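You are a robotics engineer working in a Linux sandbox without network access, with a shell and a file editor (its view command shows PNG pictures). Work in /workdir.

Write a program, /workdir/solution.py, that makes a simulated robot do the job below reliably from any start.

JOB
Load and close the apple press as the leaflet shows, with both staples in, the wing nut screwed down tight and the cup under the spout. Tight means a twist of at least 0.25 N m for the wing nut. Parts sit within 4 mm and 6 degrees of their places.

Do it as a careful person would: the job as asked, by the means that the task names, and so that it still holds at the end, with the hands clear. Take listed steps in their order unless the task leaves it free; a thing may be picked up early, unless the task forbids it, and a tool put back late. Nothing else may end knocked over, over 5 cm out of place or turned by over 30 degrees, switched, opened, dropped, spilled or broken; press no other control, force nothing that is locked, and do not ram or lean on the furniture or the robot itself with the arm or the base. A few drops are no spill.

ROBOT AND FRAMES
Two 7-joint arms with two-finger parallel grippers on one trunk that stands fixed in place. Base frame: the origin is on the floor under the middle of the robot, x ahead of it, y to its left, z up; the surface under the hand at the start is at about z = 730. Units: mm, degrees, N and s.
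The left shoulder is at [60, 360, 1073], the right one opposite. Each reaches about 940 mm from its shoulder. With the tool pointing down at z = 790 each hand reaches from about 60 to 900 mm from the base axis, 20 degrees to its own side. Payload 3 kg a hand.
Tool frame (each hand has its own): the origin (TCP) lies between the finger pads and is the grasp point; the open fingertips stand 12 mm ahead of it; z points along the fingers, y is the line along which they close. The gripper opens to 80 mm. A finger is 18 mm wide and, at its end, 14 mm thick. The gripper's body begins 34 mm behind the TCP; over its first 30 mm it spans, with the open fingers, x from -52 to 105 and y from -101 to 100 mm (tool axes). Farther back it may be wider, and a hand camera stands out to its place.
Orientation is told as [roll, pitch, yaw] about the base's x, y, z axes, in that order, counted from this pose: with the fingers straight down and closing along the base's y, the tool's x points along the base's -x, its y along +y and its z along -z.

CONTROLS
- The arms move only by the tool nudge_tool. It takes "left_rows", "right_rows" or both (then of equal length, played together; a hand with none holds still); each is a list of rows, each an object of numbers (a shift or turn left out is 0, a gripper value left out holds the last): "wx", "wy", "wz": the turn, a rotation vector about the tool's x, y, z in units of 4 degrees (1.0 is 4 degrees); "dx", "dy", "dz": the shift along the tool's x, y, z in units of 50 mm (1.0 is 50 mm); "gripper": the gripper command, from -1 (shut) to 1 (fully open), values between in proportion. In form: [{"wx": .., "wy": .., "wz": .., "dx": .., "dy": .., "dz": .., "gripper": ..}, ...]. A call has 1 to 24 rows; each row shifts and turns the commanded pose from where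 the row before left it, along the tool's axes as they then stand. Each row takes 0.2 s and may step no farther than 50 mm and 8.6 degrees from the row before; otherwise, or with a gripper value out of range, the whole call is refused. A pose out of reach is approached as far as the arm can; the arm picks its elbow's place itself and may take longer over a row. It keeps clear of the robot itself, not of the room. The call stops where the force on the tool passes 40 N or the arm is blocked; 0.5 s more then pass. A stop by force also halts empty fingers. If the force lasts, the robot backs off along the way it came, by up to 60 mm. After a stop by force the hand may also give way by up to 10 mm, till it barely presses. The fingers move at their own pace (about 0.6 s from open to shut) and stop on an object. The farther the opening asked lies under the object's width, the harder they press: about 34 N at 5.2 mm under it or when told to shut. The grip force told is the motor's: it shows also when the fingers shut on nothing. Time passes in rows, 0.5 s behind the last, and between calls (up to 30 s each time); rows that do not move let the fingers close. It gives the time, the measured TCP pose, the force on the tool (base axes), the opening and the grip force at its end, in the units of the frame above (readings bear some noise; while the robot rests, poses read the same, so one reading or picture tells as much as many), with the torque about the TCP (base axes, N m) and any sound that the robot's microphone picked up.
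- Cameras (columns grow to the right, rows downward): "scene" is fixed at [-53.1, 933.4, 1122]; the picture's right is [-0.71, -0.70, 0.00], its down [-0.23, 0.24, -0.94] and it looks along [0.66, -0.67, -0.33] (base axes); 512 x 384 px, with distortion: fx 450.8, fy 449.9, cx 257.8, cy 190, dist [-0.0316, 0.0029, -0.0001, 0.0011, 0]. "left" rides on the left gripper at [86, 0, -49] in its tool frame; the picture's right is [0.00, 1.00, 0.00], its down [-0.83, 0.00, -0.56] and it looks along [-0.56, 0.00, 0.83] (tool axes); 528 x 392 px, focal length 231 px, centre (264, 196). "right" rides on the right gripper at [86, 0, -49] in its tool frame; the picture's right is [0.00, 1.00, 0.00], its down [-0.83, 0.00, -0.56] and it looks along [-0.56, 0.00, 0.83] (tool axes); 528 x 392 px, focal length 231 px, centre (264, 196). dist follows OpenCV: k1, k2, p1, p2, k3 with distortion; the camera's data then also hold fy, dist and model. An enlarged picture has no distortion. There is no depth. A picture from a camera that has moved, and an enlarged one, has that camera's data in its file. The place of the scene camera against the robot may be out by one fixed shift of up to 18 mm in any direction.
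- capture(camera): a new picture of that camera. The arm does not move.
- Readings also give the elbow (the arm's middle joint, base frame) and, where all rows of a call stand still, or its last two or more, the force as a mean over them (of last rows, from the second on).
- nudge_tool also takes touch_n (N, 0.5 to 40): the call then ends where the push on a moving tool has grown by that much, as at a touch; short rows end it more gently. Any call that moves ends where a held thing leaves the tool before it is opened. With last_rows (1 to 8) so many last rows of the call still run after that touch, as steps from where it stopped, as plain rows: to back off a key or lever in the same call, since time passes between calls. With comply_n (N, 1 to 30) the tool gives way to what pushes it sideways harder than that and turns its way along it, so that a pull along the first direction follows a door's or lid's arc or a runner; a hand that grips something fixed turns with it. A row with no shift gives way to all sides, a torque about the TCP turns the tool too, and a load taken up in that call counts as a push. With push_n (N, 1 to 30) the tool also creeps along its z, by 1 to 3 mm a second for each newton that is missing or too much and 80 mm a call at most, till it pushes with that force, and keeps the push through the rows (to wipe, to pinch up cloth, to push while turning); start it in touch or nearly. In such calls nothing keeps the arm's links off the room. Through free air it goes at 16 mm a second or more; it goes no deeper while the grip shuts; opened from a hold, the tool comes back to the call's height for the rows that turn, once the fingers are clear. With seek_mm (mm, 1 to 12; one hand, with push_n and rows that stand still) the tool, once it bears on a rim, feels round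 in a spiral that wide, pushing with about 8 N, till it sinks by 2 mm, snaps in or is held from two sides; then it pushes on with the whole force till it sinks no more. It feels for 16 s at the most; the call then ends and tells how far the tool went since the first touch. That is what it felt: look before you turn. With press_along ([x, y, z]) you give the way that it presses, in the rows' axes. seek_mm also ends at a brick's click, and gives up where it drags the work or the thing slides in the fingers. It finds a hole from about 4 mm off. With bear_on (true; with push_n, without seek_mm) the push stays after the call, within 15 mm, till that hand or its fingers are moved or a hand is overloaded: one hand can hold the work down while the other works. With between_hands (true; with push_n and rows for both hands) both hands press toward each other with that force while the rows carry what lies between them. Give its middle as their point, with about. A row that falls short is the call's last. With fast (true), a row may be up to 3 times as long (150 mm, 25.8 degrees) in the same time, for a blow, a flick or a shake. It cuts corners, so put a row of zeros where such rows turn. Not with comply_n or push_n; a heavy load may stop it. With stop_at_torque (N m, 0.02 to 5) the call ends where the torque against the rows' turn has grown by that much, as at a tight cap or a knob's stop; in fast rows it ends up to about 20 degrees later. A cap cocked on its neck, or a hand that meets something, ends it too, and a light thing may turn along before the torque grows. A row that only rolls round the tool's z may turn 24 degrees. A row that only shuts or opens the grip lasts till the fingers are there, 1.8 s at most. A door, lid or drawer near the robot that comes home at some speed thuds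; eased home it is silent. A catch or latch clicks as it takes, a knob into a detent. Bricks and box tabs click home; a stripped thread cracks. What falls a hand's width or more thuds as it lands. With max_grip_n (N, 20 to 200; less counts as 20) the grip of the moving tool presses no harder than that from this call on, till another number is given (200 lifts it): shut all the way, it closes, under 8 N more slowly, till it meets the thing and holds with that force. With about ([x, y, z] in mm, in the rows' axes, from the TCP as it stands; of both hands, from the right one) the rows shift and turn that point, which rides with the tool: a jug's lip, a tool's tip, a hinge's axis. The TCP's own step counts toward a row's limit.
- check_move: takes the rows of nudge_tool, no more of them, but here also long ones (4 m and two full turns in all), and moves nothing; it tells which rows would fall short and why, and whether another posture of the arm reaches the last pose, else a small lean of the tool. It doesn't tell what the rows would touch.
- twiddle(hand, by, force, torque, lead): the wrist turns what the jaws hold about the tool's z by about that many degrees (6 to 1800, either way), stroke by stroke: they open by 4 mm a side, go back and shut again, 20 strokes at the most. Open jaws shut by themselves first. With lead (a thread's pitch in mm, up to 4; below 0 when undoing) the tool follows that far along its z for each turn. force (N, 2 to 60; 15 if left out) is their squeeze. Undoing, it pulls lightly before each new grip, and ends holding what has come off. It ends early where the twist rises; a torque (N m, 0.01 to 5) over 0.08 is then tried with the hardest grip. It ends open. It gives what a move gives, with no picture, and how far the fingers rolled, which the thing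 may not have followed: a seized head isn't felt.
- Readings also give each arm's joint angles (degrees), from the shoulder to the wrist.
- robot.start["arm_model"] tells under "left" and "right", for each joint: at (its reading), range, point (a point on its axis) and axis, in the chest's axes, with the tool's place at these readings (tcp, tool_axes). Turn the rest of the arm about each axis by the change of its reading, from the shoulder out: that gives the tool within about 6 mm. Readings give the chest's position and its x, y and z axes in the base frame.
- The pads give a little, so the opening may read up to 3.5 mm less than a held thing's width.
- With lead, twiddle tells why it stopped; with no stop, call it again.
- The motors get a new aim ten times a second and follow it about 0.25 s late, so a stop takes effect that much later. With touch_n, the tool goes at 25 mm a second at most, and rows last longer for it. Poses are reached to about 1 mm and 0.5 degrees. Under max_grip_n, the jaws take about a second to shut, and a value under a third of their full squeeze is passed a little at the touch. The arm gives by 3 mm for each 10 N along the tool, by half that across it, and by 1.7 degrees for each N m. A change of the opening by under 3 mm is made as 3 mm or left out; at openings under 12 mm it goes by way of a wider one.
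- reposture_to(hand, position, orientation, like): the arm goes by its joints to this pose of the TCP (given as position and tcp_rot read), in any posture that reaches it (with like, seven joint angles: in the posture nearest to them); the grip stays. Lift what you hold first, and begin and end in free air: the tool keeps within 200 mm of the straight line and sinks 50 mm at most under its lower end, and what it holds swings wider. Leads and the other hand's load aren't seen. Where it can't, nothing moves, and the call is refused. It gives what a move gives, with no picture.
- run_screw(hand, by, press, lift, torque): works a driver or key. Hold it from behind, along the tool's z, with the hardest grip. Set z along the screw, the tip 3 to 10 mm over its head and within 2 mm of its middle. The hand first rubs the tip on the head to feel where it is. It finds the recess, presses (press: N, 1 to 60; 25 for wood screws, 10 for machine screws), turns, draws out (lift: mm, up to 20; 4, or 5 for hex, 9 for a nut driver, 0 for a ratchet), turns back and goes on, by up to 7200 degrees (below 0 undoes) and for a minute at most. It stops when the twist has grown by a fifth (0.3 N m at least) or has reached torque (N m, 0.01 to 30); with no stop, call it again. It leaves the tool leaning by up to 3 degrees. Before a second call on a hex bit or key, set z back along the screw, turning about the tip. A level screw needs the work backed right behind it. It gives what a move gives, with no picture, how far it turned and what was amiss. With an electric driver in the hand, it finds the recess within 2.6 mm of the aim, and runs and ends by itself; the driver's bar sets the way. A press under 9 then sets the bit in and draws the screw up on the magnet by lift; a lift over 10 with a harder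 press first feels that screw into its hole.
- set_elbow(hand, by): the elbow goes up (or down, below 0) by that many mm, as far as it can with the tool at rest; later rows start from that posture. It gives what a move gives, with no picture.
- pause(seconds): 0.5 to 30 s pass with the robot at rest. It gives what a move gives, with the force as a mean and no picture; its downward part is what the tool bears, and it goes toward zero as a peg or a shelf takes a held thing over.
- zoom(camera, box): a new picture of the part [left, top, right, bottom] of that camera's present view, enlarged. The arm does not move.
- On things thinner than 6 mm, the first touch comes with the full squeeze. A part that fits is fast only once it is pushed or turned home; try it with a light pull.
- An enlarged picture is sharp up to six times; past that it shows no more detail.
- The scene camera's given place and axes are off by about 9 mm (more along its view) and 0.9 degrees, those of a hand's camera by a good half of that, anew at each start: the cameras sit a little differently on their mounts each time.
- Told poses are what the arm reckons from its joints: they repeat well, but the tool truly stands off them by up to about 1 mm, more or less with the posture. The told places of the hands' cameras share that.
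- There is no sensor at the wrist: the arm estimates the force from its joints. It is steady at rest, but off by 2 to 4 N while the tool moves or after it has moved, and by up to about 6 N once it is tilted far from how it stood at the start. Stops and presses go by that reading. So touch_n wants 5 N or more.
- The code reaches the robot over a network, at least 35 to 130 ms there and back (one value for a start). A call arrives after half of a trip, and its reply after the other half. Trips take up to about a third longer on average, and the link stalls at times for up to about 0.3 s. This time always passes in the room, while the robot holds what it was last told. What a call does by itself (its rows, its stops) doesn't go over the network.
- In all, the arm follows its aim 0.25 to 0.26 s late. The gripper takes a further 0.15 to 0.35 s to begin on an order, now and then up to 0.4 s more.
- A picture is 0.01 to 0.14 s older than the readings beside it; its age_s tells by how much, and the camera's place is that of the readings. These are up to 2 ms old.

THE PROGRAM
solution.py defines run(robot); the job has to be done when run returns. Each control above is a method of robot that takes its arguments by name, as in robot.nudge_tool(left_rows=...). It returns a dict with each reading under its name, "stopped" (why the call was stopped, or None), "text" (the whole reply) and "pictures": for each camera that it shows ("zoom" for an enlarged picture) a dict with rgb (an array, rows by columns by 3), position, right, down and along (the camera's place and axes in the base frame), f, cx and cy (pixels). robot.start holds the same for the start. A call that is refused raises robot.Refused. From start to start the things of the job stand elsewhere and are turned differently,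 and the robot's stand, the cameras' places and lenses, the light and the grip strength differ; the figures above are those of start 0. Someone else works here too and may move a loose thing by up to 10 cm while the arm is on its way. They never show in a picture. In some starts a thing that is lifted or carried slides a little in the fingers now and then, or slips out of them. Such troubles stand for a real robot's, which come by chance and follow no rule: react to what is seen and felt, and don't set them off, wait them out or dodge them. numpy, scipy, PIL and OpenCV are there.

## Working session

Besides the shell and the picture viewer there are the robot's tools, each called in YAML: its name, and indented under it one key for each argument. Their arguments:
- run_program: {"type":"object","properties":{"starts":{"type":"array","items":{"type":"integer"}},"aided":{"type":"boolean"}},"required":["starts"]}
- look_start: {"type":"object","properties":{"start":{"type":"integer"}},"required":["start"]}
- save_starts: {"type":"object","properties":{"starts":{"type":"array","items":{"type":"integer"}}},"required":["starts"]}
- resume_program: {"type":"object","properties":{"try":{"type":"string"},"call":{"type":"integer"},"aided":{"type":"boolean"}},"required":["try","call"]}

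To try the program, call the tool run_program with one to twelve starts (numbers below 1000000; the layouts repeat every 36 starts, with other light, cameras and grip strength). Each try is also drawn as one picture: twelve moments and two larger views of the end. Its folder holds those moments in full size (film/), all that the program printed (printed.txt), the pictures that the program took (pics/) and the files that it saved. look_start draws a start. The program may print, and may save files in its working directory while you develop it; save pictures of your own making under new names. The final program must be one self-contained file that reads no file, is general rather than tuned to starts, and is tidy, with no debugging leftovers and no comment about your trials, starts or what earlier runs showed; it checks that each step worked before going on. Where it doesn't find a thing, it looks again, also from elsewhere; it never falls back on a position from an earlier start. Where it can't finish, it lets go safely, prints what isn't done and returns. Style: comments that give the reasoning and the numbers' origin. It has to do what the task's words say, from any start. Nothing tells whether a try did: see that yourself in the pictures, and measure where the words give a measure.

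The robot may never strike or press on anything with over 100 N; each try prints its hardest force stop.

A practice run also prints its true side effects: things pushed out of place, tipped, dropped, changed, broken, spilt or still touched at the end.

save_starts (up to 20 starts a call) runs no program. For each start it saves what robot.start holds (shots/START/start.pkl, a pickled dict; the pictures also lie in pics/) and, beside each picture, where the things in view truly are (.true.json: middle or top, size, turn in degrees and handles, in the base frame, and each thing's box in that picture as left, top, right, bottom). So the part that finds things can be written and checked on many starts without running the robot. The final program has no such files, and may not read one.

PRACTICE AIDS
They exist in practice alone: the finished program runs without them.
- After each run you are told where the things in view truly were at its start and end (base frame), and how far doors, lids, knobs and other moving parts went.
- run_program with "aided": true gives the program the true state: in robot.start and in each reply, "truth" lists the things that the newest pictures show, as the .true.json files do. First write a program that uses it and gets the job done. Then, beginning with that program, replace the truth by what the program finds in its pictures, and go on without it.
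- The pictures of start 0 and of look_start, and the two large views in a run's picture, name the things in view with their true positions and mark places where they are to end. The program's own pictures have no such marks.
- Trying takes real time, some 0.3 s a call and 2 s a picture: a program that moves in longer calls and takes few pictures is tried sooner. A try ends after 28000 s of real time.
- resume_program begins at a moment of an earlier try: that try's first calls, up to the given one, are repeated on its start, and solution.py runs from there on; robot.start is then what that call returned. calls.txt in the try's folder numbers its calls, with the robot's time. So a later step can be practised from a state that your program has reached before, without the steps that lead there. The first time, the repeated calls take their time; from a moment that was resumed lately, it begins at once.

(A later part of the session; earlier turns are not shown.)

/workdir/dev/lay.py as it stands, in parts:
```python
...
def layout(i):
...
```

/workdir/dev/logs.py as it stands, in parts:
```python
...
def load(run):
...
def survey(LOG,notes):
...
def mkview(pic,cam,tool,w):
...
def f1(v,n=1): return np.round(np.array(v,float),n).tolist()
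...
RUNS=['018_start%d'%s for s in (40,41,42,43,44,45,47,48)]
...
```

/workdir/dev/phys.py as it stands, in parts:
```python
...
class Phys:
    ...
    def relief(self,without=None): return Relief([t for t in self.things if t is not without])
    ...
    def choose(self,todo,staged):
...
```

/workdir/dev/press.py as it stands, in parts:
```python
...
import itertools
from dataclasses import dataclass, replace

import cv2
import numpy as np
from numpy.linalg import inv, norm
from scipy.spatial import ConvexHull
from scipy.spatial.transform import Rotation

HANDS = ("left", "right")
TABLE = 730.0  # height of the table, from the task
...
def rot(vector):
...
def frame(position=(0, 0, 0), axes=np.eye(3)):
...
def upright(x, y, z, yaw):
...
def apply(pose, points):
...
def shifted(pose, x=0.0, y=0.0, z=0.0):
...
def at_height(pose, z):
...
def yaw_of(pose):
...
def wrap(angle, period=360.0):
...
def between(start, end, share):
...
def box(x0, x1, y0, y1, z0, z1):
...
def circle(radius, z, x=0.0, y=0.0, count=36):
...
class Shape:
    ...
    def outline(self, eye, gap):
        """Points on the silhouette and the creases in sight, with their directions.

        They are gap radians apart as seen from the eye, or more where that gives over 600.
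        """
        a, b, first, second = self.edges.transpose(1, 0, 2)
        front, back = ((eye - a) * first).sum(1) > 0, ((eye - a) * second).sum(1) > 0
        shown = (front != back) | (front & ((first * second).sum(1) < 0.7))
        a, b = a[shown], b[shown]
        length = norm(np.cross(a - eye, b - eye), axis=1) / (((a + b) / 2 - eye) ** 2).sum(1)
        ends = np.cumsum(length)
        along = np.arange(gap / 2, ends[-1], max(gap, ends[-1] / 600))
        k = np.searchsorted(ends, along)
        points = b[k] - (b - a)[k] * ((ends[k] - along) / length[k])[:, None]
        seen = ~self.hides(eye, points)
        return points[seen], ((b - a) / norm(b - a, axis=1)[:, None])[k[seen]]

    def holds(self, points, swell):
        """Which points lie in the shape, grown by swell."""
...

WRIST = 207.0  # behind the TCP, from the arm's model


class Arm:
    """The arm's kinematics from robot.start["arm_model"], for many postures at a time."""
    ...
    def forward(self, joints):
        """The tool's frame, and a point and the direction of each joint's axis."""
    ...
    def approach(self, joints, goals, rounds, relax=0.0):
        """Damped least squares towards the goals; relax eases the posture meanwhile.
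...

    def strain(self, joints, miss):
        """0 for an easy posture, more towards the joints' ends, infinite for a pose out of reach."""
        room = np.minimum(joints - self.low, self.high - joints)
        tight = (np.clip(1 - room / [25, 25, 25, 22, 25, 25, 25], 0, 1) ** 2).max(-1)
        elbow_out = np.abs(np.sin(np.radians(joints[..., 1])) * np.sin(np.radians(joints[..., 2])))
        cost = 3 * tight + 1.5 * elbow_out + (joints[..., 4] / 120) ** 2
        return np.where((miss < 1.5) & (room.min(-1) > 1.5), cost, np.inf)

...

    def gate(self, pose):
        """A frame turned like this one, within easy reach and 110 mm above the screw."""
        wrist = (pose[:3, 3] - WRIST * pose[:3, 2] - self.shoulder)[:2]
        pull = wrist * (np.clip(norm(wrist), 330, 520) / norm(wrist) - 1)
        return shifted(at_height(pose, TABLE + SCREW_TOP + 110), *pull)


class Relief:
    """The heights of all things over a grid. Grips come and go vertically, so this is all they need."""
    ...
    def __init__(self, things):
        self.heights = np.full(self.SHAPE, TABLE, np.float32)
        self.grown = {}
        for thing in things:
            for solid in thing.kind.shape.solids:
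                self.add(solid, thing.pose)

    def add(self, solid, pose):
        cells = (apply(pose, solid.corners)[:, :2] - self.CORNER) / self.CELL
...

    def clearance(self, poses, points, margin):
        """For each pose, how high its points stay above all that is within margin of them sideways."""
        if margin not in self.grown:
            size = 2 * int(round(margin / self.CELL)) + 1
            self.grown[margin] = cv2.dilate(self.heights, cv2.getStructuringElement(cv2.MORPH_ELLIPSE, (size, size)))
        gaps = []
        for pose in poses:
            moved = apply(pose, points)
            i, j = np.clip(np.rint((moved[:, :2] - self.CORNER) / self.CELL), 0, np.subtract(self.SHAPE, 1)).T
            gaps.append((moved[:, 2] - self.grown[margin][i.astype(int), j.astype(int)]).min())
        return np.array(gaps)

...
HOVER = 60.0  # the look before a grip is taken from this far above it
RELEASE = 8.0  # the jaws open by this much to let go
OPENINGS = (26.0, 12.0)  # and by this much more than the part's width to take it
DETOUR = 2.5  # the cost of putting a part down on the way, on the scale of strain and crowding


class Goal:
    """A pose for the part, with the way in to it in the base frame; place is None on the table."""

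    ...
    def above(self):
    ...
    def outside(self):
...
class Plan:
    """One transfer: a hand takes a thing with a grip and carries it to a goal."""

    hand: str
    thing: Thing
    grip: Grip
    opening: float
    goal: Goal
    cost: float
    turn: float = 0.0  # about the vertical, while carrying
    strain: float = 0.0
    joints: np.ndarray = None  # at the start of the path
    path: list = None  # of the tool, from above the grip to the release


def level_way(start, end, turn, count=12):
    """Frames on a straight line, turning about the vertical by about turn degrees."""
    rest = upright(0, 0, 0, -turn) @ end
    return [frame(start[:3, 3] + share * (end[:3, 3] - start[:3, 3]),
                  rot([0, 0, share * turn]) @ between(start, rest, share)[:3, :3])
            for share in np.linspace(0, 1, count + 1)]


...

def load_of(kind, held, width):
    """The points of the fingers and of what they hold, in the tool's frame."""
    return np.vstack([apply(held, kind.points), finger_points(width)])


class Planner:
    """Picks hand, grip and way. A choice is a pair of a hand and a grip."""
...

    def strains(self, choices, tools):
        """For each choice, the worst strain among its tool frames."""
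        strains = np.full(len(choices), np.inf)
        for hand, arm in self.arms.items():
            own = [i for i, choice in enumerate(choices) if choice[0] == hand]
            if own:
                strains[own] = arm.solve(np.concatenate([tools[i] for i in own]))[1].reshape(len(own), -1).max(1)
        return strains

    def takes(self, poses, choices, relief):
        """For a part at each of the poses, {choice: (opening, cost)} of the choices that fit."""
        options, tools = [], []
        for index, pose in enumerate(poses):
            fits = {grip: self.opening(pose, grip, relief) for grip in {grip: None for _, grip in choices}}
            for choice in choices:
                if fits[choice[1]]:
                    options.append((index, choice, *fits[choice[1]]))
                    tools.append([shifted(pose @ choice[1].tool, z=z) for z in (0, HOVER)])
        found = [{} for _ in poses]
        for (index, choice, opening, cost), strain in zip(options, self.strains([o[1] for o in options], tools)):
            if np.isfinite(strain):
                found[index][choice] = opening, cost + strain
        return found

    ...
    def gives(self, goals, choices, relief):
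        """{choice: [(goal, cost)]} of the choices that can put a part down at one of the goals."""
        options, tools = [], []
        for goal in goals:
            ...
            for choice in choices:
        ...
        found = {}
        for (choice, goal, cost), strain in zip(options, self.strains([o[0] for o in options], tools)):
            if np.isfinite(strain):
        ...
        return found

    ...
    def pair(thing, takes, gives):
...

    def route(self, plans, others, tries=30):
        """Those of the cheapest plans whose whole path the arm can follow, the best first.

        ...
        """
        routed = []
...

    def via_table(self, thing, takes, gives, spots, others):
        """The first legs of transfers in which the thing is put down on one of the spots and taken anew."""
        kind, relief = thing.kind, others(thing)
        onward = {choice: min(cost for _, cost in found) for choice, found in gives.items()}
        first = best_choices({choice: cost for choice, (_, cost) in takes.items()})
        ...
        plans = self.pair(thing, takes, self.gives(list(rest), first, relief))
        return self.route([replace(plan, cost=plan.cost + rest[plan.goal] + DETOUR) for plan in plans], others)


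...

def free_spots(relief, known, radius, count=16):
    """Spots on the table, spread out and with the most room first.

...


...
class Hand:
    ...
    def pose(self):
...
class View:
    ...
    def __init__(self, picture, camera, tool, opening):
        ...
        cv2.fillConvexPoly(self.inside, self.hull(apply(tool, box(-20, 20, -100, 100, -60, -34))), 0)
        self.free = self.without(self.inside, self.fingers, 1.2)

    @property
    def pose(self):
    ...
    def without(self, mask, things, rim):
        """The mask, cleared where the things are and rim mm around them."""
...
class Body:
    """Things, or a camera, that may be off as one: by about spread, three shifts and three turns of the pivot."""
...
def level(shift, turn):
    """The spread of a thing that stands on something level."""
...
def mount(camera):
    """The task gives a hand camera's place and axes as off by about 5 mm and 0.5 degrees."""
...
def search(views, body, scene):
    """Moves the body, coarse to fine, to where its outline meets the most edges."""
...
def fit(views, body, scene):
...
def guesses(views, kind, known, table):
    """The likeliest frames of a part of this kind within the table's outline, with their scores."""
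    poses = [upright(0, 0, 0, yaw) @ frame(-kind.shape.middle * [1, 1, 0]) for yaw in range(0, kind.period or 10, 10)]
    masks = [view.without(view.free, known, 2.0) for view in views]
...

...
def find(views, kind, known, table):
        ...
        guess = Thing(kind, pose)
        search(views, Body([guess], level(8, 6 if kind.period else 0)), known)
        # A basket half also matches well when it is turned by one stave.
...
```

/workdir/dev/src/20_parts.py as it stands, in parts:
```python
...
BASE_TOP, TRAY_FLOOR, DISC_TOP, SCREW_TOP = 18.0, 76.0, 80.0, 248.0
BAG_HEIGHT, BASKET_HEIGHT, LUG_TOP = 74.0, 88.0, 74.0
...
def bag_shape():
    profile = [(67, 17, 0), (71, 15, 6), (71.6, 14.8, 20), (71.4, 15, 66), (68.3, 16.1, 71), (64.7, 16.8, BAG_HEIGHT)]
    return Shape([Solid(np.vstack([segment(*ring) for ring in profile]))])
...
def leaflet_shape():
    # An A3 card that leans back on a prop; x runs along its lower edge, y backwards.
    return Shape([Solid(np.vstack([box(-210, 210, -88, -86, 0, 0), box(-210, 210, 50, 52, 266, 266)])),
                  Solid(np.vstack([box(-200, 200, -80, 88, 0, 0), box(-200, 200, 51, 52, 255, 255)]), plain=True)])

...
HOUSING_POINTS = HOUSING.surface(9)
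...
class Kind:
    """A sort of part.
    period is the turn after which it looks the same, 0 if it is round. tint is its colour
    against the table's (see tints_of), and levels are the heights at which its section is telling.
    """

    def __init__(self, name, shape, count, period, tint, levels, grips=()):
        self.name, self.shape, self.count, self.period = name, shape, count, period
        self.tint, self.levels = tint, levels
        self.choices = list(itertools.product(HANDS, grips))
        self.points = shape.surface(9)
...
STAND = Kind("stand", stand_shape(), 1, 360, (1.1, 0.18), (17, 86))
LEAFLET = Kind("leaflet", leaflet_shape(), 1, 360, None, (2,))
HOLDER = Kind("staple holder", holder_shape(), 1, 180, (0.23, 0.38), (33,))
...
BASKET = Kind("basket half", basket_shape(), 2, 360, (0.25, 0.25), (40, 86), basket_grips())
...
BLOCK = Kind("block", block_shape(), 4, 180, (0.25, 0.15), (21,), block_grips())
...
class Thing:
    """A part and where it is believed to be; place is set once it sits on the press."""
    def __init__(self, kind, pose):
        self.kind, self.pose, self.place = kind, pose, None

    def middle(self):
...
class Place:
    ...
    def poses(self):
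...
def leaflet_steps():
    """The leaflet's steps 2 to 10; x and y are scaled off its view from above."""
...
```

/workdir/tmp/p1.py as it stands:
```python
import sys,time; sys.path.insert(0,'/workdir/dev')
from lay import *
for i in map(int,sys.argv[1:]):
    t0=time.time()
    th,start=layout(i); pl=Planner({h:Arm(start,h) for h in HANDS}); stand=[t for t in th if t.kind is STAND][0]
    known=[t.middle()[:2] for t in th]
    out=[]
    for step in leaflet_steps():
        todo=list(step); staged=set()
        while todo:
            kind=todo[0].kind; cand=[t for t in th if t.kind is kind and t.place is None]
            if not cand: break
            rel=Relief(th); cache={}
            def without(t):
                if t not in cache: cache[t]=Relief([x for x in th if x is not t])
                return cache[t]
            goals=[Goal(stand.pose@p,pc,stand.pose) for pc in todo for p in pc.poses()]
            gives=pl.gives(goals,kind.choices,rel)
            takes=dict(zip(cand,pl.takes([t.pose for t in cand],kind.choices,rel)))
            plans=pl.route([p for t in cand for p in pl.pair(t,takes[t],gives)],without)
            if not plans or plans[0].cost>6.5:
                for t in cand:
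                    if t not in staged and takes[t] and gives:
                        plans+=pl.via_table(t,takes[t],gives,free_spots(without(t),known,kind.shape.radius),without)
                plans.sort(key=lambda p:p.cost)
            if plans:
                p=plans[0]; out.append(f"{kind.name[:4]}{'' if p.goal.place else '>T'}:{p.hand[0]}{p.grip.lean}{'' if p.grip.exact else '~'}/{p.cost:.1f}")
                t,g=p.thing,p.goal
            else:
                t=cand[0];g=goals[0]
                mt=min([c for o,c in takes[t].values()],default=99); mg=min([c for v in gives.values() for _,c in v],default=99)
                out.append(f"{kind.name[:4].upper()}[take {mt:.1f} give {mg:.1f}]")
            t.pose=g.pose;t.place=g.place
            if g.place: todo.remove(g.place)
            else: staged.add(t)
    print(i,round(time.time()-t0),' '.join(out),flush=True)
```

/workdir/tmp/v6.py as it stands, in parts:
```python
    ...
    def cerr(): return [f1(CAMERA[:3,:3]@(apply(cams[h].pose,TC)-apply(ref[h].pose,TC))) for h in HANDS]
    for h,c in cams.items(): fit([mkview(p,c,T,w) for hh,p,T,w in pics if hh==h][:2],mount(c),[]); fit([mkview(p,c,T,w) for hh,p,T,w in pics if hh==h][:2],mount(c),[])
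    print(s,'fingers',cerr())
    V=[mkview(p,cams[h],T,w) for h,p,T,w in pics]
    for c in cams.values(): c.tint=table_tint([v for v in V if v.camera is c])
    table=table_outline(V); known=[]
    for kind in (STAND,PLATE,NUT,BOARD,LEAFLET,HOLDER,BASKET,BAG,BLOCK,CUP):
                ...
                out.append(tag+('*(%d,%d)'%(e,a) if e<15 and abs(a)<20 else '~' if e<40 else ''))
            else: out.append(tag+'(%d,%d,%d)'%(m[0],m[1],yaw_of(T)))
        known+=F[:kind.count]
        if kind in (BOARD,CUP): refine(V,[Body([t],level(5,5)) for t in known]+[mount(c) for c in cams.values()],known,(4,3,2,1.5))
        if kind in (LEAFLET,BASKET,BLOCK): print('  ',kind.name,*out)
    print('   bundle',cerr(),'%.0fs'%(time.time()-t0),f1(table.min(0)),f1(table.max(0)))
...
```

View /workdir/start0/pics/000_scene.png

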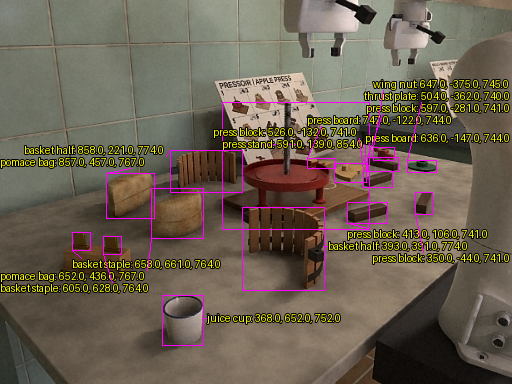

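```bash
cd /workdir && ls runs/018_start45 runs/018_start45/film | head -40; sed -n '/^def run/,$p' runs/014_start3/solution.py | head -70; sed -n '/^def run/,$p' runs/017_start3/solution.py | head -60; python3 -c "
import pickle
s=pickle.load(open('shots/0/start.pkl','rb'));import pprint;pprint.pprint(s['arm_model']['left'],width=200)"
```

```text
runs/018_start45:
calls.txt
film
film.png
log.pkl
pics
printed.txt
solution.py

runs/018_start45/film:
00_0s.png
01_21s.png
02_50s.png
03_70s.png
04_91s.png
05_107s.png
06_137s.png
07_167s.png
08_196s.png
09_241s.png
10_305s.png
11_344s.png
def run(robot):
    job=resume(robot)
    try:
        h=job.hands["right"]; plan=job.choose(leaflet_steps()[7],set())
        if not plan.goal.place: job.transfer(plan); plan=job.choose(leaflet_steps()[7],{plan.thing})
        hand,tool=job.transfer(plan,stop_before=True); nut=plan.thing
        def rep(tag): 
            print(len(LOG),tag,'tcp',f1(apply(inv(job.stand.pose),hand.pose[:3,3])),'yaw',f1(yaw_of(hand.pose@frame(axes=DOWN))),'F',f1(hand.reading('wrist_force')),'T',hand.reading('wrist_torque'),'q7',hand.joints[6],'w',hand.width)
        def truth():
            r=job.link.call('capture',camera=hand.name); print('     ',[(t['name'][:5],t['centre'],t['yaw'],t['tilt'],t['foot_top_z']) for t in r['truth'] if t['name'] in('wing nut','thrust plate')])
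        def roll(deg,each=15,**k):
            n=int(np.ceil(abs(deg)/each)); r=job.link.call('nudge_tool',**{hand.name+'_rows':[{'wz':deg/n/4}]*n},**k); print('     ',r['text'].split('time_s')[0].strip()[:300]); return r
        rep('above'); print('axis7',hand.arm.forward(hand.joints[None])[2][0,6])
        sign=np.sign(hand.arm.forward(hand.joints[None])[2][0,6]@hand.pose[:3,2])
        roll(sign*((-45-sign*100)-hand.joints[6])); rep('wound back')
        tool=frame(tool[:3,3],hand.pose[:3,:3]); hand.settle(shifted(tool,z=10)); truth()
        print(hand.feel(shifted(tool,z=-10),step=1.0,touch=5)); rep('touch'); truth()
        for k in range(14):
            for j in range(2):
                r=roll(90,push_n=5,stop_at_torque=0.4); rep('turned')
                if r['stopped']: break
            truth()
            if r['stopped']: break
            down=hand.pose; hand.jaws(52); hand.move(shifted(down,z=26)); 
            if k<2: truth()
            roll(-180,22.5); down=down@upright(0,0,0,-180); down=frame([*tool[:2,3],down[2,3]],upright(0,0,0,yaw_of(down@frame(axes=DOWN)))[:3,:3]@DOWN)
            hand.move(down); hand.settle(down); hand.jaws(0); rep('regrip')
        job.link.call('pause',seconds=1); rep('end')
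    except Trouble as e: print('TROUBLE',e)
    finally: job.save()
def run(robot):
    job=resume(robot); hand=job.hands['right']
    try:
        def rep(tag): 
            print(len(LOG),tag,'tcp',f1(apply(inv(job.stand.pose),hand.pose[:3,3])),'yaw',f1(yaw_of(hand.pose@frame(axes=DOWN))),'F',f1(hand.reading('wrist_force')),'T',hand.reading('wrist_torque'),'q7',hand.joints[6],'w',hand.width,end=' ')
        def truth():
            r=job.link.call('capture',camera=hand.name); print([(t['name'][:5],t['yaw'],t['foot_top_z'][0]) for t in r['truth'] if t['name'] in('wing nut','thrust plate')])
        def roll(deg,each=15,**k):
            n=min(24,int(np.ceil(abs(deg)/each))); return job.link.call('nudge_tool',**{hand.name+'_rows':[{'wz':deg/n/4}]*n},**k)
        down=shifted(hand.pose,z=-8); hand.jaws(56); hand.move(shifted(down,z=30)); roll(-120,20); down=frame(down[:3,3],upright(0,0,0,yaw_of(hand.pose@frame(axes=DOWN)))[:3,:3]@DOWN)
        hand.move(shifted(down,z=30)); print(hand.feel(down)); hand.settle(down); rep('open'); truth(); hand.jaws(0); rep('deep'); truth()
        for k in range(30):
            roll(6,3); rep('turn'); truth()
            if abs(hand.reading('wrist_torque')[2])>2.5 or hand.joints[6]>100 or norm(hand.reading('wrist_force'))>20: break
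        hand.jaws(56); rep('open'); truth(); hand.move(shifted(hand.pose,z=50)); rep('up'); truth()
    except Trouble as e: print('TROUBLE',e)
    finally: job.save()
{'at': [12.09, -15.34, 8.58, 132.0, 2.34, 63.12, 19.29],
 'axis': [[0.0, 0.0, -1.0], [0.2095, 0.9778, 0.0], [0.2587, -0.0554, -0.9644], [0.3479, 0.9367, 0.0395], [-0.8428, 0.294, 0.4509], [0.3308, 0.9437, 0.0031], [-0.0022, -0.0025, 1.0]],
 'point': [[60.0, 360.0, 0.0], [60.0, 360.0, 0.0], [-21.8, 377.5, 304.7], [52.6, 349.0, 326.3], [410.1, 220.4, 226.7], [410.1, 220.4, 226.7], [493.4, 191.6, 119.9]],
 'range': [[-164.0, 164.0], [-99.0, 99.0], [-164.0, 164.0], [6.0, 174.0], [-164.0, 164.0], [-33.0, 179.0], [-209.0, 119.0]],
 'slides': [False, False, False, False, False, False, False],
 'tcp': [493.6, 191.8, 19.9],
 'tool_axes': [[-1.0, 0.0006, -0.0022], [0.0006, 1.0, 0.0025], [0.0022, 0.0025, -1.0]]}
```

View /workdir/runs/018_start45/film.png

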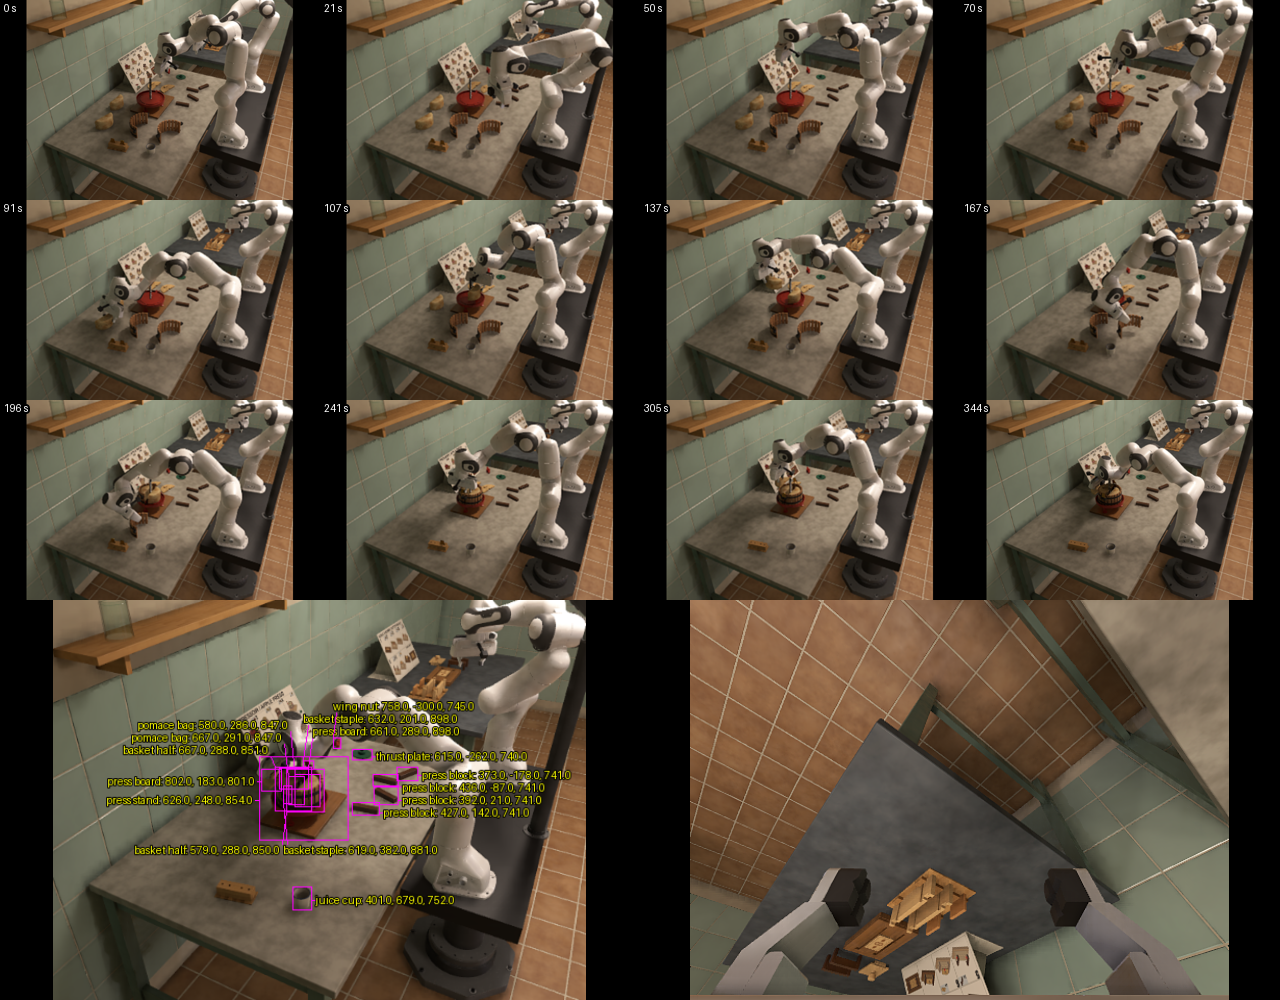

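```bash
cd /workdir && python3 - <<'EOF'
import re
p='dev/src/10_geometry.py'; s=open(p).read()
s=s.replace("from dataclasses import dataclass, replace\n","from dataclasses import dataclass, replace\nfrom functools import cached_property\n")
s=s.replace("from scipy.spatial import ConvexHull\n","from scipy.ndimage import maximum_filter1d\nfrom scipy.spatial import ConvexHull, cKDTree\n")
s=s.replace("((first * second).sum(1) < 0.7))","((first * second).sum(1) < 0.5))")
open(p,'w').write(s)

p='dev/src/20_parts.py'; s=open(p).read()
s=s.replace("(68.3, 16.1, 71), (64.7, 16.8, BAG_HEIGHT)]","(68.3, 16.1, 71), (65, 17.2, 73.3),\n               (60, 21, BAG_HEIGHT)]")
s=s.replace("box(-210, 210, -88, -86, 0, 0), box(-210, 210, 50, 52, 266, 266)","box(-211, 211, -88, -86, 0, 0), box(-211, 211, 58, 60, 258, 258)")
s=s.replace("box(-200, 200, 51, 52, 255, 255)","box(-200, 200, 56, 57, 248, 248)")
open(p,'w').write(s)

p='dev/src/30_planning.py'; s=open(p).read()
s=s.replace('''WRIST = 207.0  # behind the TCP, from the arm's model
''','''WRIST = 207.0  # behind the TCP, from the arm's model
# Balls of 62 mm radius fill wrist and forearm: so far towards the elbow, and so far to the side of its shell.
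BULK, BALLS = 62.0, np.array([(0, 0), (0, 70), (75, 70), (150, 40), (220, 0), (300, 0)])
''')
a=s.index("    def strain(self"); b=s.index("    def gate(self")
s=s[:a]+'''    def strain(self, joints, miss, relief):
        """0 for an easy posture, more near the joints' ends or with the forearm near a thing, else infinite."""
        room = np.minimum(joints - self.low, self.high - joints)
        tight = (np.clip(1 - room / [25, 25, 25, 22, 25, 25, 25], 0, 1) ** 2).max(1)
        elbow_out = np.abs(np.sin(np.radians(joints[:, 1])) * np.sin(np.radians(joints[:, 2])))
        _, points, axes = self.forward(joints)
        gap = relief.distance(points[:, 5, None] + BALLS @ axes[:, 4:6]).min(1) - BULK
        cost = 3 * tight + 1.5 * elbow_out + (joints[:, 4] / 120) ** 2 + 3 * np.clip(1 - gap / 45, 0, 1) ** 2
        return np.where((miss < 1.5) & (room.min(1) > 1.5) & (gap > 10), cost, np.inf)

    def solve(self, goals, relief):
        """An elbow-up posture for each goal, and its strain."""
        goals = np.asarray(goals)
        wrist = goals[:, :3, 3] - WRIST * goals[:, :3, 2] - self.shoulder
        bearing = np.degrees(np.arctan2(wrist[:, 1], wrist[:, 0]))
        heading = np.degrees(np.arctan2(-goals[:, 0, 1], goals[:, 1, 1]))
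        seed = np.tile(self.easy, (len(goals), 1))
        seed[:, 0] = bearing * np.sign(self.axes[0, 2])
        seed[:, 6] += wrap((heading - bearing) * np.sign(self.axes[6, 2]) - self.easy[6])
        joints, miss = self.approach(np.clip(seed, self.low + 5, self.high - 5), goals, 30, relax=0.3)
        return joints, self.strain(joints, miss, relief)

    def follow(self, joints, paths, relief):
        """The last postures and all strains along paths of frames, moving as little as the robot's control does."""
        joints, strains = np.broadcast_to(joints, (len(paths), 7)), []
        for goals in np.asarray(paths).transpose(1, 0, 2, 3):
            joints, miss = self.approach(joints, goals, 3)
            strains.append(self.strain(joints, miss, relief))
        return joints, np.stack(strains, 1)

'''+s[b:]
s=s.replace('''        self.grown = {}
        for thing in things:
            for solid in thing.kind.shape.solids:
                self.add(solid, thing.pose)
''','''        self.grown = {}
        for thing in things:
            for solid in thing.kind.shape.solids:
                self.add(solid, thing.pose)
        self.tree = cKDTree(np.vstack([np.zeros((0, 3))] + [apply(thing.pose, thing.kind.points) for thing in things]))
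''')
s=s.replace('''    def clearance(self, poses''','''    def distance(self, points):
        """How far the points are from the table or the nearest thing."""
        return np.minimum(self.tree.query(points, distance_upper_bound=2 * BULK)[0], points[..., 2] - TABLE)

    def clearance(self, poses''')
s=s.replace('''DETOUR = 2.5  # the cost of putting a part down on the way, on the scale of strain and crowding
''','''DETOUR = 2.5  # the cost of putting a part down on the way, on the scale of strain and crowding
# A way at best stays above the tallest loose part wherever that may stand. For more cost it
# goes as high as the screw, for the forearm's sake, or hugs the table, for the reach's.
FLOORS = ((TABLE + BASKET_HEIGHT, 0.0), (TABLE + SCREW_TOP, 0.3), (TABLE, 0.8))
''')
s=s.replace("    turn: float = 0.0  # about the vertical, while carrying\n","")
a=s.index("def level_way"); b=s.index("def load_of")
s=s[:a]+'''def ways_over(relief, start, end, load):
    """Ways up, across and down again, with their costs.

    They turn either way round and keep the hand and the points of its load 16 mm clear of all things.
    """
    points = np.vstack([HOUSING_POINTS, load])
    short = yaw_of(frame(axes=end[:3, :3] @ start[:3, :3].T))
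    for turn in [short] + [short - np.sign(short) * 360] * int(abs(short) > 25):
        rest = frame(end[:3, 3], rot([0, 0, -turn]) @ end[:3, :3])
        line = [between(start, rest, share) for share in np.linspace(0, 1, 49)]
        line = [frame(pose[:3, 3], rot([0, 0, k / 48 * turn]) @ pose[:3, :3]) for k, pose in enumerate(line)]
        gaps = relief.clearance(line, points, 16)
        lowest = np.array([(points @ pose[2, :3]).min() + pose[2, 3] for pose in line])
        for floor, cost in FLOORS:
            heights = np.array(line)[:, 2, 3] + np.maximum(16 - np.minimum(gaps, lowest - floor), 0)
            # Every fourth frame is kept, as high as its neighbours need; the way does not dip in between.
            knots = np.maximum(np.array(line)[::4, 2, 3],
                               maximum_filter1d(np.where(heights > np.array(line)[:, 2, 3], heights, 0), 9)[::4])
            hump = np.minimum(np.maximum.accumulate(knots), np.maximum.accumulate(knots[::-1])[::-1])
            way = [at_height(pose, z) for pose, z in zip(line[::4], hump)]
            yield [between(start, way[0], 0.5), *way, between(way[-1], end, 0.5), end], cost + abs(turn) / 360


'''+s[b:]
s=s.replace("def strains(self, choices, tools):","def strains(self, choices, tools, relief):")
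s=s.replace("strains[own] = arm.solve(np.concatenate([tools[i] for i in own]))[1].reshape(len(own), -1).max(1)",
 "_, each = arm.solve(np.concatenate([tools[i] for i in own]), relief)\n                strains[own] = each.reshape(len(own), -1).max(1)")
s=s.replace("self.strains([o[1] for o in options], tools))","self.strains([o[1] for o in options], tools, relief))")
s=s.replace("self.strains([o[0] for o in options], tools))","self.strains([o[0] for o in options], tools, relief))")
a=s.index("    def route(self"); b=s.index("    def via_table")
s=s[:a]+'''    def route(self, plans, relief, tries=20):
        """Those of the cheapest plans for one thing whose whole path the arm can follow."""
        routed = []
        for hand, arm in self.arms.items():
            tried = []
            for plan in sorted((plan for plan in plans if plan.hand == hand), key=lambda plan: plan.cost)[:tries]:
                seated, goal = plan.grip.seated, plan.goal
                take = plan.thing.pose @ plan.grip.tool
                load = load_of(plan.thing.kind, inv(seated), plan.grip.width)
                for way, cost in ways_over(relief, shifted(take, z=LIFT), goal.outside() @ seated, load):
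                    path = [shifted(take, z=HOVER), take, *way, goal.above() @ seated, goal.pose @ seated]
                    tried.append(replace(plan, cost=plan.cost + cost, path=path))
            if tried:
                starts, _ = arm.solve([plan.path[0] for plan in tried], relief)
                strains = arm.follow(starts, [plan.path for plan in tried], relief)[1].max(1)
                routed += [replace(plan, joints=start, strain=strain, cost=plan.cost + strain)
                           for plan, start, strain in zip(tried, starts, strains) if np.isfinite(strain)]
        return routed

'''+s[b:]
s=s.replace("def via_table(self, thing, takes, gives, spots, others):","def via_table(self, thing, takes, gives, spots, relief):")
s=s.replace("        kind, relief = thing.kind, others(thing)\n","        kind = thing.kind\n")
s=s.replace("for plan in plans], others)","for plan in plans], relief)")
s=s.replace("RELEASE = 8.0","LIFT = 40.0  # a part is lifted straight by this much; that draws a staple out of its holder\nRELEASE = 8.0")
a=s.index("def free_spots")
s=s[:a]+'''def free_spots(relief, table, radius, count=20):
    """Spots within the table's outline, spread out and with the most room first."""
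    free = np.zeros(Relief.SHAPE, np.uint8)
    cv2.fillConvexPoly(free, np.int32((table - Relief.CORNER) / Relief.CELL)[:, ::-1].copy(), 1)
    room = np.minimum(cv2.distanceTransform(free * (relief.heights <= TABLE), cv2.DIST_L2, 5) * Relief.CELL, radius + 90)
    spots = []
    while len(spots) < count and room.max() > radius + 12:
        i, j = np.unravel_index(room.argmax(), room.shape)
        spots.append(np.array([i, j]) * Relief.CELL + Relief.CORNER)
        cv2.circle(room, (int(j), int(i)), int(110 / Relief.CELL), 0, -1)
    return spots
'''
open(p,'w').write(s)
EOF
cat dev/src/*.py > dev/press.py
python3 - <<'EOF'
import sys; sys.path.insert(0,'/workdir/dev')
from lay import *
for i in range(36):
    th,_=layout(i)
    lf=[t for t in th if t.kind is LEAFLET]; st=[t for t in th if t.kind is STAND][0]
    m=np.array([t.middle()[:2] for t in th if t.kind is not LEAFLET])
    print(i,len(th),np.round(st.pose[:2,3]),round(yaw_of(st.pose)),[np.round(t.pose[:2,3]) for t in lf],np.round(m.min(0)),np.round(m.max(0)))
EOF
python3 - <<'EOF'
import sys; sys.path.insert(0,'/workdir/dev')
from logs import *
for r in RUNS:
    LOG,notes=load(r); _,th=survey(LOG,notes)
    st=[t for t in th if t.kind is STAND][0]
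    print(r,f1(st.pose[:2,3]),[(f1(t.pose[:2,3]),f1(yaw_of(t.pose))) for t in th if t.kind is LEAFLET])
EOF
```

```text
0 17 [592. 179.] -92 [] [ 350. -375.] [857. 661.]
1 17 [661. 275.] 170 [] [ 317. -177.] [848. 808.]
2 17 [686. 154.] 179 [] [ 312. -281.] [896. 701.]
3 17 [445. 199.] 171 [] [ 385. -292.] [876. 786.]
4 17 [538.  89.] -8 [] [ 308. -470.] [884. 574.]
5 17 [552. 322.] -87 [] [ 340. -211.] [838. 860.]
6 17 [472. 161.] -175 [] [ 386. -318.] [822. 699.]
7 17 [585. 175.] -90 [] [ 309. -333.] [832. 645.]
8 17 [596. 153.] 94 [] [ 352. -347.] [919. 673.]
9 17 [623. 279.] -88 [] [ 373. -300.] [833. 743.]
10 17 [526. 258.] -6 [] [ 419. -240.] [866. 735.]
11 17 [585. 117.] -90 [] [ 330. -402.] [810. 600.]
12 17 [502. 220.] -88 [] [ 406. -349.] [797. 744.]
13 17 [532. 279.] -172 [] [ 436. -202.] [858. 757.]
14 17 [613. 241.] -90 [] [ 318. -272.] [853. 756.]
15 17 [637. 104.] -172 [] [ 394. -388.] [879. 579.]
16 17 [453. 192.] -4 [] [ 390. -263.] [864. 676.]
17 17 [480. 113.] -175 [] [ 340. -340.] [869. 672.]
18 17 [585. 275.] -90 [] [ 371. -210.] [839. 751.]
19 17 [630. 254.] -168 [] [ 351. -285.] [864. 689.]
20 15 [397. 154.] -16 [] [ 329. -480.] [864. 680.]
21 17 [479. 257.] 170 [] [ 382. -272.] [841. 757.]
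22 17 [585. 126.] -89 [] [ 272. -393.] [930. 599.]
23 17 [678. 191.] -175 [] [ 344. -267.] [834. 716.]
24 17 [629. 250.] 3 [] [ 367. -250.] [929. 819.]
25 17 [605. 246.] -89 [] [ 357. -297.] [867. 677.]
26 17 [588. 327.] -88 [] [ 319. -227.] [836. 791.]
27 17 [591. 189.] 94 [] [ 369. -273.] [806. 763.]
28 17 [598. 283.] -93 [] [ 387. -326.] [845. 740.]
29 17 [635. 125.] -90 [] [ 405. -442.] [869. 548.]
30 17 [420. 175.] 7 [] [ 314. -347.] [834. 763.]
31 17 [565. 203.] 2 [] [ 327. -251.] [827. 702.]
32 16 [546. 146.] 2 [] [ 316. -370.] [786. 605.]
33 17 [673. 222.] -88 [] [ 425. -348.] [914. 682.]
34 17 [624. 241.] -93 [] [ 343. -345.] [879. 764.]
35 17 [616. 186.] -89 [] [ 400. -354.] [885. 624.]
018_start40 [538.4, 88.6] []
018_start41 [551.9, 321.9] []
018_start42 [471.8, 161.5] []
018_start43 [585.0, 175.0] []
018_start44 [595.8, 153.1] []
018_start45 [622.6, 279.0] []
018_start47 [585.0, 117.0] []
018_start48 [501.6, 220.0] []
```

```bash
cd /workdir && export OMP_NUM_THREADS=1 OPENBLAS_NUM_THREADS=1 && python3 - <<'EOF'
p='dev/src/20_parts.py'; s=open(p).read()
s=s.replace('''    against the table's (see tints_of), and levels are the heights at which its section is telling.
    """

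    def __init__(self, name, shape, count, period, tint, levels, grips=()):
        self.name, self.shape, self.count, self.period = name, shape, count, period
        self.tint, self.levels = tint, levels
''','''    against the table's (see tints_of), levels are the heights at which its section is telling,
    and yaws the turns in which it is looked for.
    """

    def __init__(self, name, shape, count, period, tint, levels, grips=(), yaws=None):
        self.name, self.shape, self.count, self.period = name, shape, count, period
        self.tint, self.levels, self.yaws = tint, levels, yaws or range(0, period or 10, 10)
''')
s=s.replace('''LEAFLET = Kind("leaflet", leaflet_shape(), 1, 360, None, (2,))''','''LEAFLET = Kind("leaflet", leaflet_shape(), 1, 360, None, (2,), yaws=range(-120, -55, 5))  # it faces its reader''')
open(p,'w').write(s)
p='dev/src/50_vision.py'; s=open(p).read()
s=s.replace("for yaw in range(0, kind.period or 10, 10)]","for yaw in kind.yaws]")
s=s.replace('''        self.free = self.without(self.inside, self.fingers, 1.2)

''','''
    @cached_property
    def free(self):
        return self.without(self.inside, self.fingers, 1.2)

''')
s=s.replace("search(views, Body([guess], level(8, 6 if kind.period else 0)), known)","search(views, Body([guess], level(5 + kind.shape.radius / 15, 6 if kind.period else 0)), known)")
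open(p,'w').write(s)
p='tmp/v6.py'; s=open(p).read()
s=s.replace("out.append(tag+'(%d,%d,%d)'%(m[0],m[1],yaw_of(T)))","out.append(tag+'(%d,%d,%d)'%(T[0,3],T[1,3],yaw_of(T)))")
s=s.replace("if kind in (LEAFLET,BASKET,BLOCK): print","if 1: print")
s=s.replace('''    for h,c in cams.items(): fit([mkview(p,c,T,w) for hh,p,T,w in pics if hh==h][:2],mount(c),[]); fit([mkview(p,c,T,w) for hh,p,T,w in pics if hh==h][:2],mount(c),[])
''','''    V=[mkview(p,cams[h],T,w) for h,p,T,w in pics]
    for c in list(cams.values())*2: fit([v for v in V if v.camera is c],mount(c),[])
''').replace("    V=[mkview(p,cams[h],T,w) for h,p,T,w in pics]\n    for c in cams.values(): c.tint","    for c in cams.values(): c.tint")
open(p,'w').write(s)
EOF
cat dev/src/*.py > dev/press.py; (python3 tmp/v6.py 40 41 42 43 > tmp/o1 &  python3 tmp/v6.py 44 45 47 48 > tmp/o2; wait); cat tmp/o1 tmp/o2 | grep -E "finger|leaf|bundle|bag|holder"
```

```text
40 fingers [[-0.6, 0.5, -0.2], [-0.2, 0.0, -0.7]]
   leaflet 0.95[0.62 0.71 796](902,-185,-88) 0.39[0.58 0.16 785](902,460,-92)
   staple holder 1.22[1.20 0.76 552]*(0,0) 0.71[0.81 0.40 472]
   bag 1.24[1.01 0.88 274]*(1,0) 1.13[1.03 0.78 172]*(0,0)
   bundle [[-0.6, 0.6, -0.1], [-0.7, 0.1, -0.2]] 26s [180.0, -561.0] [1047.0, 759.0]
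41 fingers [[-0.5, 0.0, 0.8], [0.2, 0.0, 0.4]]
   leaflet 0.95[0.63 0.71 869](907,85,-88)
   staple holder 1.11[1.12 0.70 313]*(1,0) 0.64[0.77 0.35 280]
   bag 1.15[1.03 0.79 221]*(1,0) 1.07[0.95 0.74 180]*(1,0)
   bundle [[-0.4, 0.0, 0.8], [0.2, -0.0, 0.5]] 25s [180.0, -360.0] [1047.0, 954.0]
42 fingers [[0.6, -0.4, -1.3], [0.9, 0.1, -0.6]]
   leaflet 1.03[0.69 0.77 840](913,-101,-89)
   staple holder 1.35[1.33 0.84 430]*(0,0) 0.59[0.88 0.24 572]
   bag 1.26[1.09 0.87 242]*(2,0) 1.23[1.18 0.81 253]*(1,0)
   bundle [[-0.1, -0.3, -0.7], [0.0, -0.1, -0.1]] 27s [177.0, -459.0] [1029.0, 858.0]
43 fingers [[-0.4, -0.4, 0.0], [1.6, -0.5, 0.6]]
   leaflet 1.05[0.76 0.76 743](913,-148,-89)
   staple holder 1.25[1.26 0.77 475]*(1,0) 0.70[0.78 0.40 340]
   bag 1.19[1.06 0.80 327]*(0,0) 1.06[0.92 0.74 221]*(2,0)
   bundle [[-0.5, -0.5, 0.1], [1.1, -0.4, 0.9]] 26s [177.0, -507.0] [1020.0, 804.0]
44 fingers [[-0.8, 0.1, 0.5], [0.1, -0.1, 0.4]]
   leaflet 1.02[0.63 0.79 800](896,-115,-88)
   staple holder 1.24[1.24 0.78 384]*(1,0) 0.58[0.73 0.30 433]
   bag 1.15[0.94 0.83 206]*(0,0) 1.14[1.02 0.78 245]*(1,0)
   bundle [[-0.9, 0.1, 0.5], [0.1, -0.0, 0.4]] 26s [180.0, -456.0] [1047.0, 858.0]
45 fingers [[0.5, -0.0, -0.8], [1.0, 0.0, -0.3]]
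   leaflet 1.02[0.68 0.76 976](913,-50,-89)
   staple holder 1.18[1.16 0.75 318]*(0,0) 0.54[0.78 0.23 466]
   bag 1.19[1.07 0.82 223]*(0,0) 1.11[0.99 0.76 228]*(1,-1)
   bundle [[0.1, -0.0, -0.4], [0.6, -0.1, 0.3]] 26s [180.0, -408.0] [1026.0, 906.0]
47 fingers [[0.7, -0.2, -1.3], [-0.0, 0.5, 0.7]]
   leaflet 1.00[0.63 0.76 749](900,-181,-87) 0.39[0.62 0.15 980](659,422,-99)
   staple holder 1.37[1.50 0.80 480]*(0,0) 0.59[0.87 0.25 402]
   bag 1.19[1.01 0.82 294]*(1,0) 1.11[0.98 0.77 231]*(0,1)
   bundle [[0.5, -0.1, -1.1], [0.0, 0.5, 0.6]] 27s [180.0, -558.0] [1047.0, 759.0]
48 fingers [[0.0, -0.3, -0.2], [1.4, 0.8, 0.3]]
   leaflet 1.00[0.66 0.75 812](912,-99,-89)
   staple holder 1.27[1.25 0.80 394]*(0,0) 0.59[0.78 0.28 616]
   bag 1.27[1.17 0.84 314]*(1,0) 1.22[1.18 0.81 215]*(0,0)
   bundle [[-0.1, -0.1, 0.0], [1.5, 0.7, 0.4]] 27s [180.0, -459.0] [1032.0, 861.0]
```

```bash
cd /workdir && export OMP_NUM_THREADS=1 OPENBLAS_NUM_THREADS=1 && python3 - <<'EOF'
p='dev/src/30_planning.py'; s=open(p).read()
s=s.replace('''    def strains(self, choices, tools, relief):''','''    def choose(self, things, parts, goals, table):
        """Plans that bring one of the parts to one of the goals, or to the table on the way; the best first."""
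        kind = parts[0].kind
        gives = self.gives(goals, kind.choices, Relief([thing for thing in things if thing not in parts]))
        takes = dict(zip(parts, self.takes([part.pose for part in parts], kind.choices, Relief(things))))
        others = {part: Relief([thing for thing in things if thing is not part]) for part in parts}
        plans = [plan for part in parts for plan in self.route(self.pair(part, takes[part], gives), others[part])]
        if min((plan.cost for plan in plans), default=np.inf) > AWKWARD:
            for part in parts:
                spots = free_spots(others[part], table, kind.shape.radius)
                plans += self.via_table(part, takes[part], gives, spots, others[part])
        return sorted(plans, key=lambda plan: plan.cost)

    def strains(self, choices, tools, relief):''')
s=s.replace("plan.cost + rest[plan.goal] + DETOUR)","plan.cost + rest[plan.goal] + DETOUR * (1 + thing.detours))")
s=s.replace("# A way at best","AWKWARD = 6.5  # a detour is weighed once the straight transfer costs more than this\n# A way at best")
open(p,'w').write(s)
p='dev/src/20_parts.py'; s=open(p).read()
s=s.replace("self.kind, self.pose, self.place = kind, pose, None","self.kind, self.pose, self.place, self.detours = kind, pose, None, 0")
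open(p,'w').write(s)
open('tmp/p1.py','w').write('''import sys,time; sys.path.insert(0,'/workdir/dev')
from lay import *
def world(i):
    th,start=layout(i)
    m=np.array([t.middle()[1] for t in th]); c=round((m.min()+m.max())/100)*50
    table=np.array([[190,c-660],[1030,c-660],[1030,c+660],[190,c+660.]])
    for y in (c-300,c-250,c-350,c-200,c+300):
        lf=Thing(LEAFLET,upright(910,y,730,-89))
        if not any(LEAFLET.shape.holds(apply(inv(lf.pose)@t.pose,t.kind.points),8).any() for t in th): th.append(lf); break
    return th,start,table
if __name__=='__main__':
  for i in map(int,sys.argv[1:]):
    t0=time.time()
    th,start,table=world(i); pl=Planner({h:Arm(start,h) for h in HANDS}); stand=[t for t in th if t.kind is STAND][0]
    out=[]
    for step in leaflet_steps():
        todo=list(step)
        while todo:
            kind=todo[0].kind; cand=[t for t in th if t.kind is kind and t.place is None]
            if not cand: break
            goals=[Goal(stand.pose@p,pc,stand.pose) for pc in todo for p in pc.poses()]
            plans=pl.choose(th,cand,goals,table)
            if plans:
                p=plans[0]; out.append(f"{kind.name[:3]}{'' if p.goal.place else '>T'}:{p.hand[0]}{p.grip.lean}{'' if p.grip.exact else '~'}/{p.cost:.0f}")
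                t,g=p.thing,p.goal
            else:
                t=cand[0];g=goals[0]; rel=Relief(th)
                takes=pl.takes([t.pose],kind.choices,rel)[0]; gives=pl.gives(goals,kind.choices,rel)
                mt=min([c for o,c in takes.values()],default=99); mg=min([c for v in gives.values() for _,c in v],default=99)
                out.append(f"{kind.name[:4].upper()}[take {mt:.1f} give {mg:.1f}]")
            t.pose=g.pose;t.place=g.place
            if g.place: todo.remove(g.place)
            else: t.detours+=1
    print(i,len(th),round(time.time()-t0),' '.join(out),flush=True)
''')
EOF
cat dev/src/*.py > dev/press.py; (timeout 560 python3 tmp/p1.py 0 1 2 3 4 5 6 7 > tmp/pa.txt 2>&1 &  timeout 560 python3 tmp/p1.py 22 30 20 24 33 8 9 16 > tmp/pb.txt 2>&1; wait); cat tmp/pa.txt tmp/pb.txt
```

```text
0 18 20 bag:l25/1 bag:l25/2 bas:l45/3 bas>T:l-25/6 bas:l45/5 sta:l0/0 sta:l20/1 boa:l0/1 boa>T:l35/4 boa:l0/1 blo:l20/2 blo:l20/2 blo:l20/1 blo:l-20/2 thr:l35/2 WING[take 99.0 give 0.0] cup:l58/4
1 18 17 bag:l25/2 BAG[take 99.0 give 0.0] bas:l52/4 bas:l45/5 sta:l0/0 sta:l0/1 boa:l0/1 boa:l0/3 blo:l-20/3 blo:l20/3 blo:l20/1 blo:l20/2 thr:l0/0 win>T:l-25~/6 win:l0/0 cup:l-15/3
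2 18 16 bag:l-15/1 bag:l-25/1 bas:l45/4 bas:l45/6 sta:l0/0 sta:l0/1 boa:l0/1 BOAR[take 99.0 give 0.2] blo:l45/1 blo:l35/2 blo:l20/1 blo:l20/2 thr:l35/2 WING[take 99.0 give 0.0] cup:l-28/4
3 18 17 bag:l25/2 bag:l25/2 bas:l45/3 bas:l45/5 sta:l0/0 sta:l20/1 boa:l0/1 boa>T:l-20/4 boa:l0/1 blo:l45/1 blo:l20/2 blo:l20/1 BLOC[take 99.0 give 0.0] thr:l-20/1 WING[take 99.0 give 0.0] CUP[take 0.0 give 99.0]
4 18 16 bag:l-15/1 bag:l-15/3 bas:l45/4 bas:l45/6 sta:l0/0 sta:l0/1 boa:l0/2 boa>T:l35/6 boa:l20/1 blo:l45/2 blo:l20/3 blo:l20/1 BLOC[take 99.0 give 0.0] THRU[take 99.0 give 0.0] WING[take 99.0 give 0.0] cup:l-28/3
5 18 14 bag:l15/2 bag:l35/2 bas:l45/4 bas:l45/4 sta:l0/0 sta:l20/1 boa:l0/1 boa:l0/1 blo:l45/1 blo:l45/2 blo:l20/1 blo:l20/1 thr:l-20/0 WING[take 99.0 give 0.0] cup:l-28/5
6 18 15 bag:l15/2 bag:l25/2 bas:l45/3 bas:l45/4 sta:l0/0 sta:l20/1 boa:l0/1 boa:l20/1 blo:l45/2 blo:l35/2 blo:l20/2 blo:l-20/3 thr:l35/2 WING[take 99.0 give 0.0] cup:l58/4
7 18 18 bag:l25/1 bag:l35/2 bas:l45/4 bas:l45/5 sta:l0/0 sta:l20/1 boa:l0/1 boa>T:l45/6 boa:l0/1 blo:l20/2 blo:l20/2 blo:l20/1 blo:l20/1 THRU[take 99.0 give 0.0] WING[take 99.0 give 0.0] cup:l58/4
22 18 18 bag:l15/2 bag>T:l25~/15 bag:l25/2 bas:l45/3 bas:l45/5 sta:l0/0 sta:l20/2 boa>T:l-20/4 boa:l0/0 BOAR[take 99.0 give 0.1] blo:l45/2 blo:l45/2 blo:l20/2 BLOC[take 99.0 give 0.0] THRU[take 99.0 give 0.0] WING[take 99.0 give 0.0] cup:l58/4
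30 18 17 bag:l-25/2 bag:l25/2 bas:l45/3 bas:l45/5 sta:l0/0 sta:l20/1 boa:l20/2 boa>T:l-20/4 boa:l45/2 blo:l45/2 blo:l45/3 blo:l20/2 BLOC[take 99.0 give 0.0] thr:l35/2 WING[take 99.0 give 0.0] cup:l-28/1
20 16 16 bag:l25/2 bag:l15/2 bas:l45/4 bas:l45/5 sta:l0/0 boa:l0/1 boa>T:l35/5 boa:l0/1 blo:l-20/2 blo:l20/3 blo:l20/2 BLOC[take 99.0 give 0.0] thr:l35/2 WING[take 99.0 give 0.0] cup:l-28/1
24 17 18 bag:l-15/1 bag>T:l25~/15 bag:l25/2 bas:l45/4 bas:l45/5 sta:l0/0 sta:l20/1 boa:l0/1 boa>T:l45/6 boa:l20/1 blo:l20/2 blo:l20/2 blo:l20/1 blo:l20/1 thr:l0/0 WING[take 2.1 give 0.0] CUP[take 0.0 give 99.0]
33 17 22 bag>T:l25~/10 bag:l15/2 bag>T:l45~/13 bag:l25/1 bas:l45/4 bas:l45/5 sta:l0/0 sta:l20/1 boa:l0/1 boa>T:l45/5 boa:l0/1 blo:l35/2 blo:l20/2 blo:l20/2 blo:l20/3 thr:l35/1 WING[take 99.0 give 0.0] cup:l58/4
8 18 12 bag:l-25/2 bag:l-15/2 bas:l45/3 bas:l45/4 sta:l0/0 sta:l40/2 boa:l0/2 boa:l0/6 blo:l20/2 blo:l20/2 blo:l-20/1 blo:l35/4 thr:l35/6 WING[take 99.0 give 0.0] cup:l-28/1
9 18 17 bag:l15/1 bag:l25/2 bas:l45/4 bas:l45/5 sta:l0/0 sta:l20/1 boa:l0/1 boa>T:l-20/4 boa:l0/1 blo:l20/2 blo:l20/2 blo:l20/1 blo:l-20/2 thr:l-20/1 WING[take 99.0 give 0.0] cup:l58/4
16 17 20 bag:l25/2 bag:l-15/2 bas:l45/3 bas:l45/4 sta:l0/0 sta:l20/1 boa:l0/1 boa>T:l-20/4 boa:l20/1 blo:l20/2 blo:l20/2 blo:l20/1 blo:l45/2 thr:l35/2 win>T:r25~/7 win:l0/0 cup:l-28/1
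```

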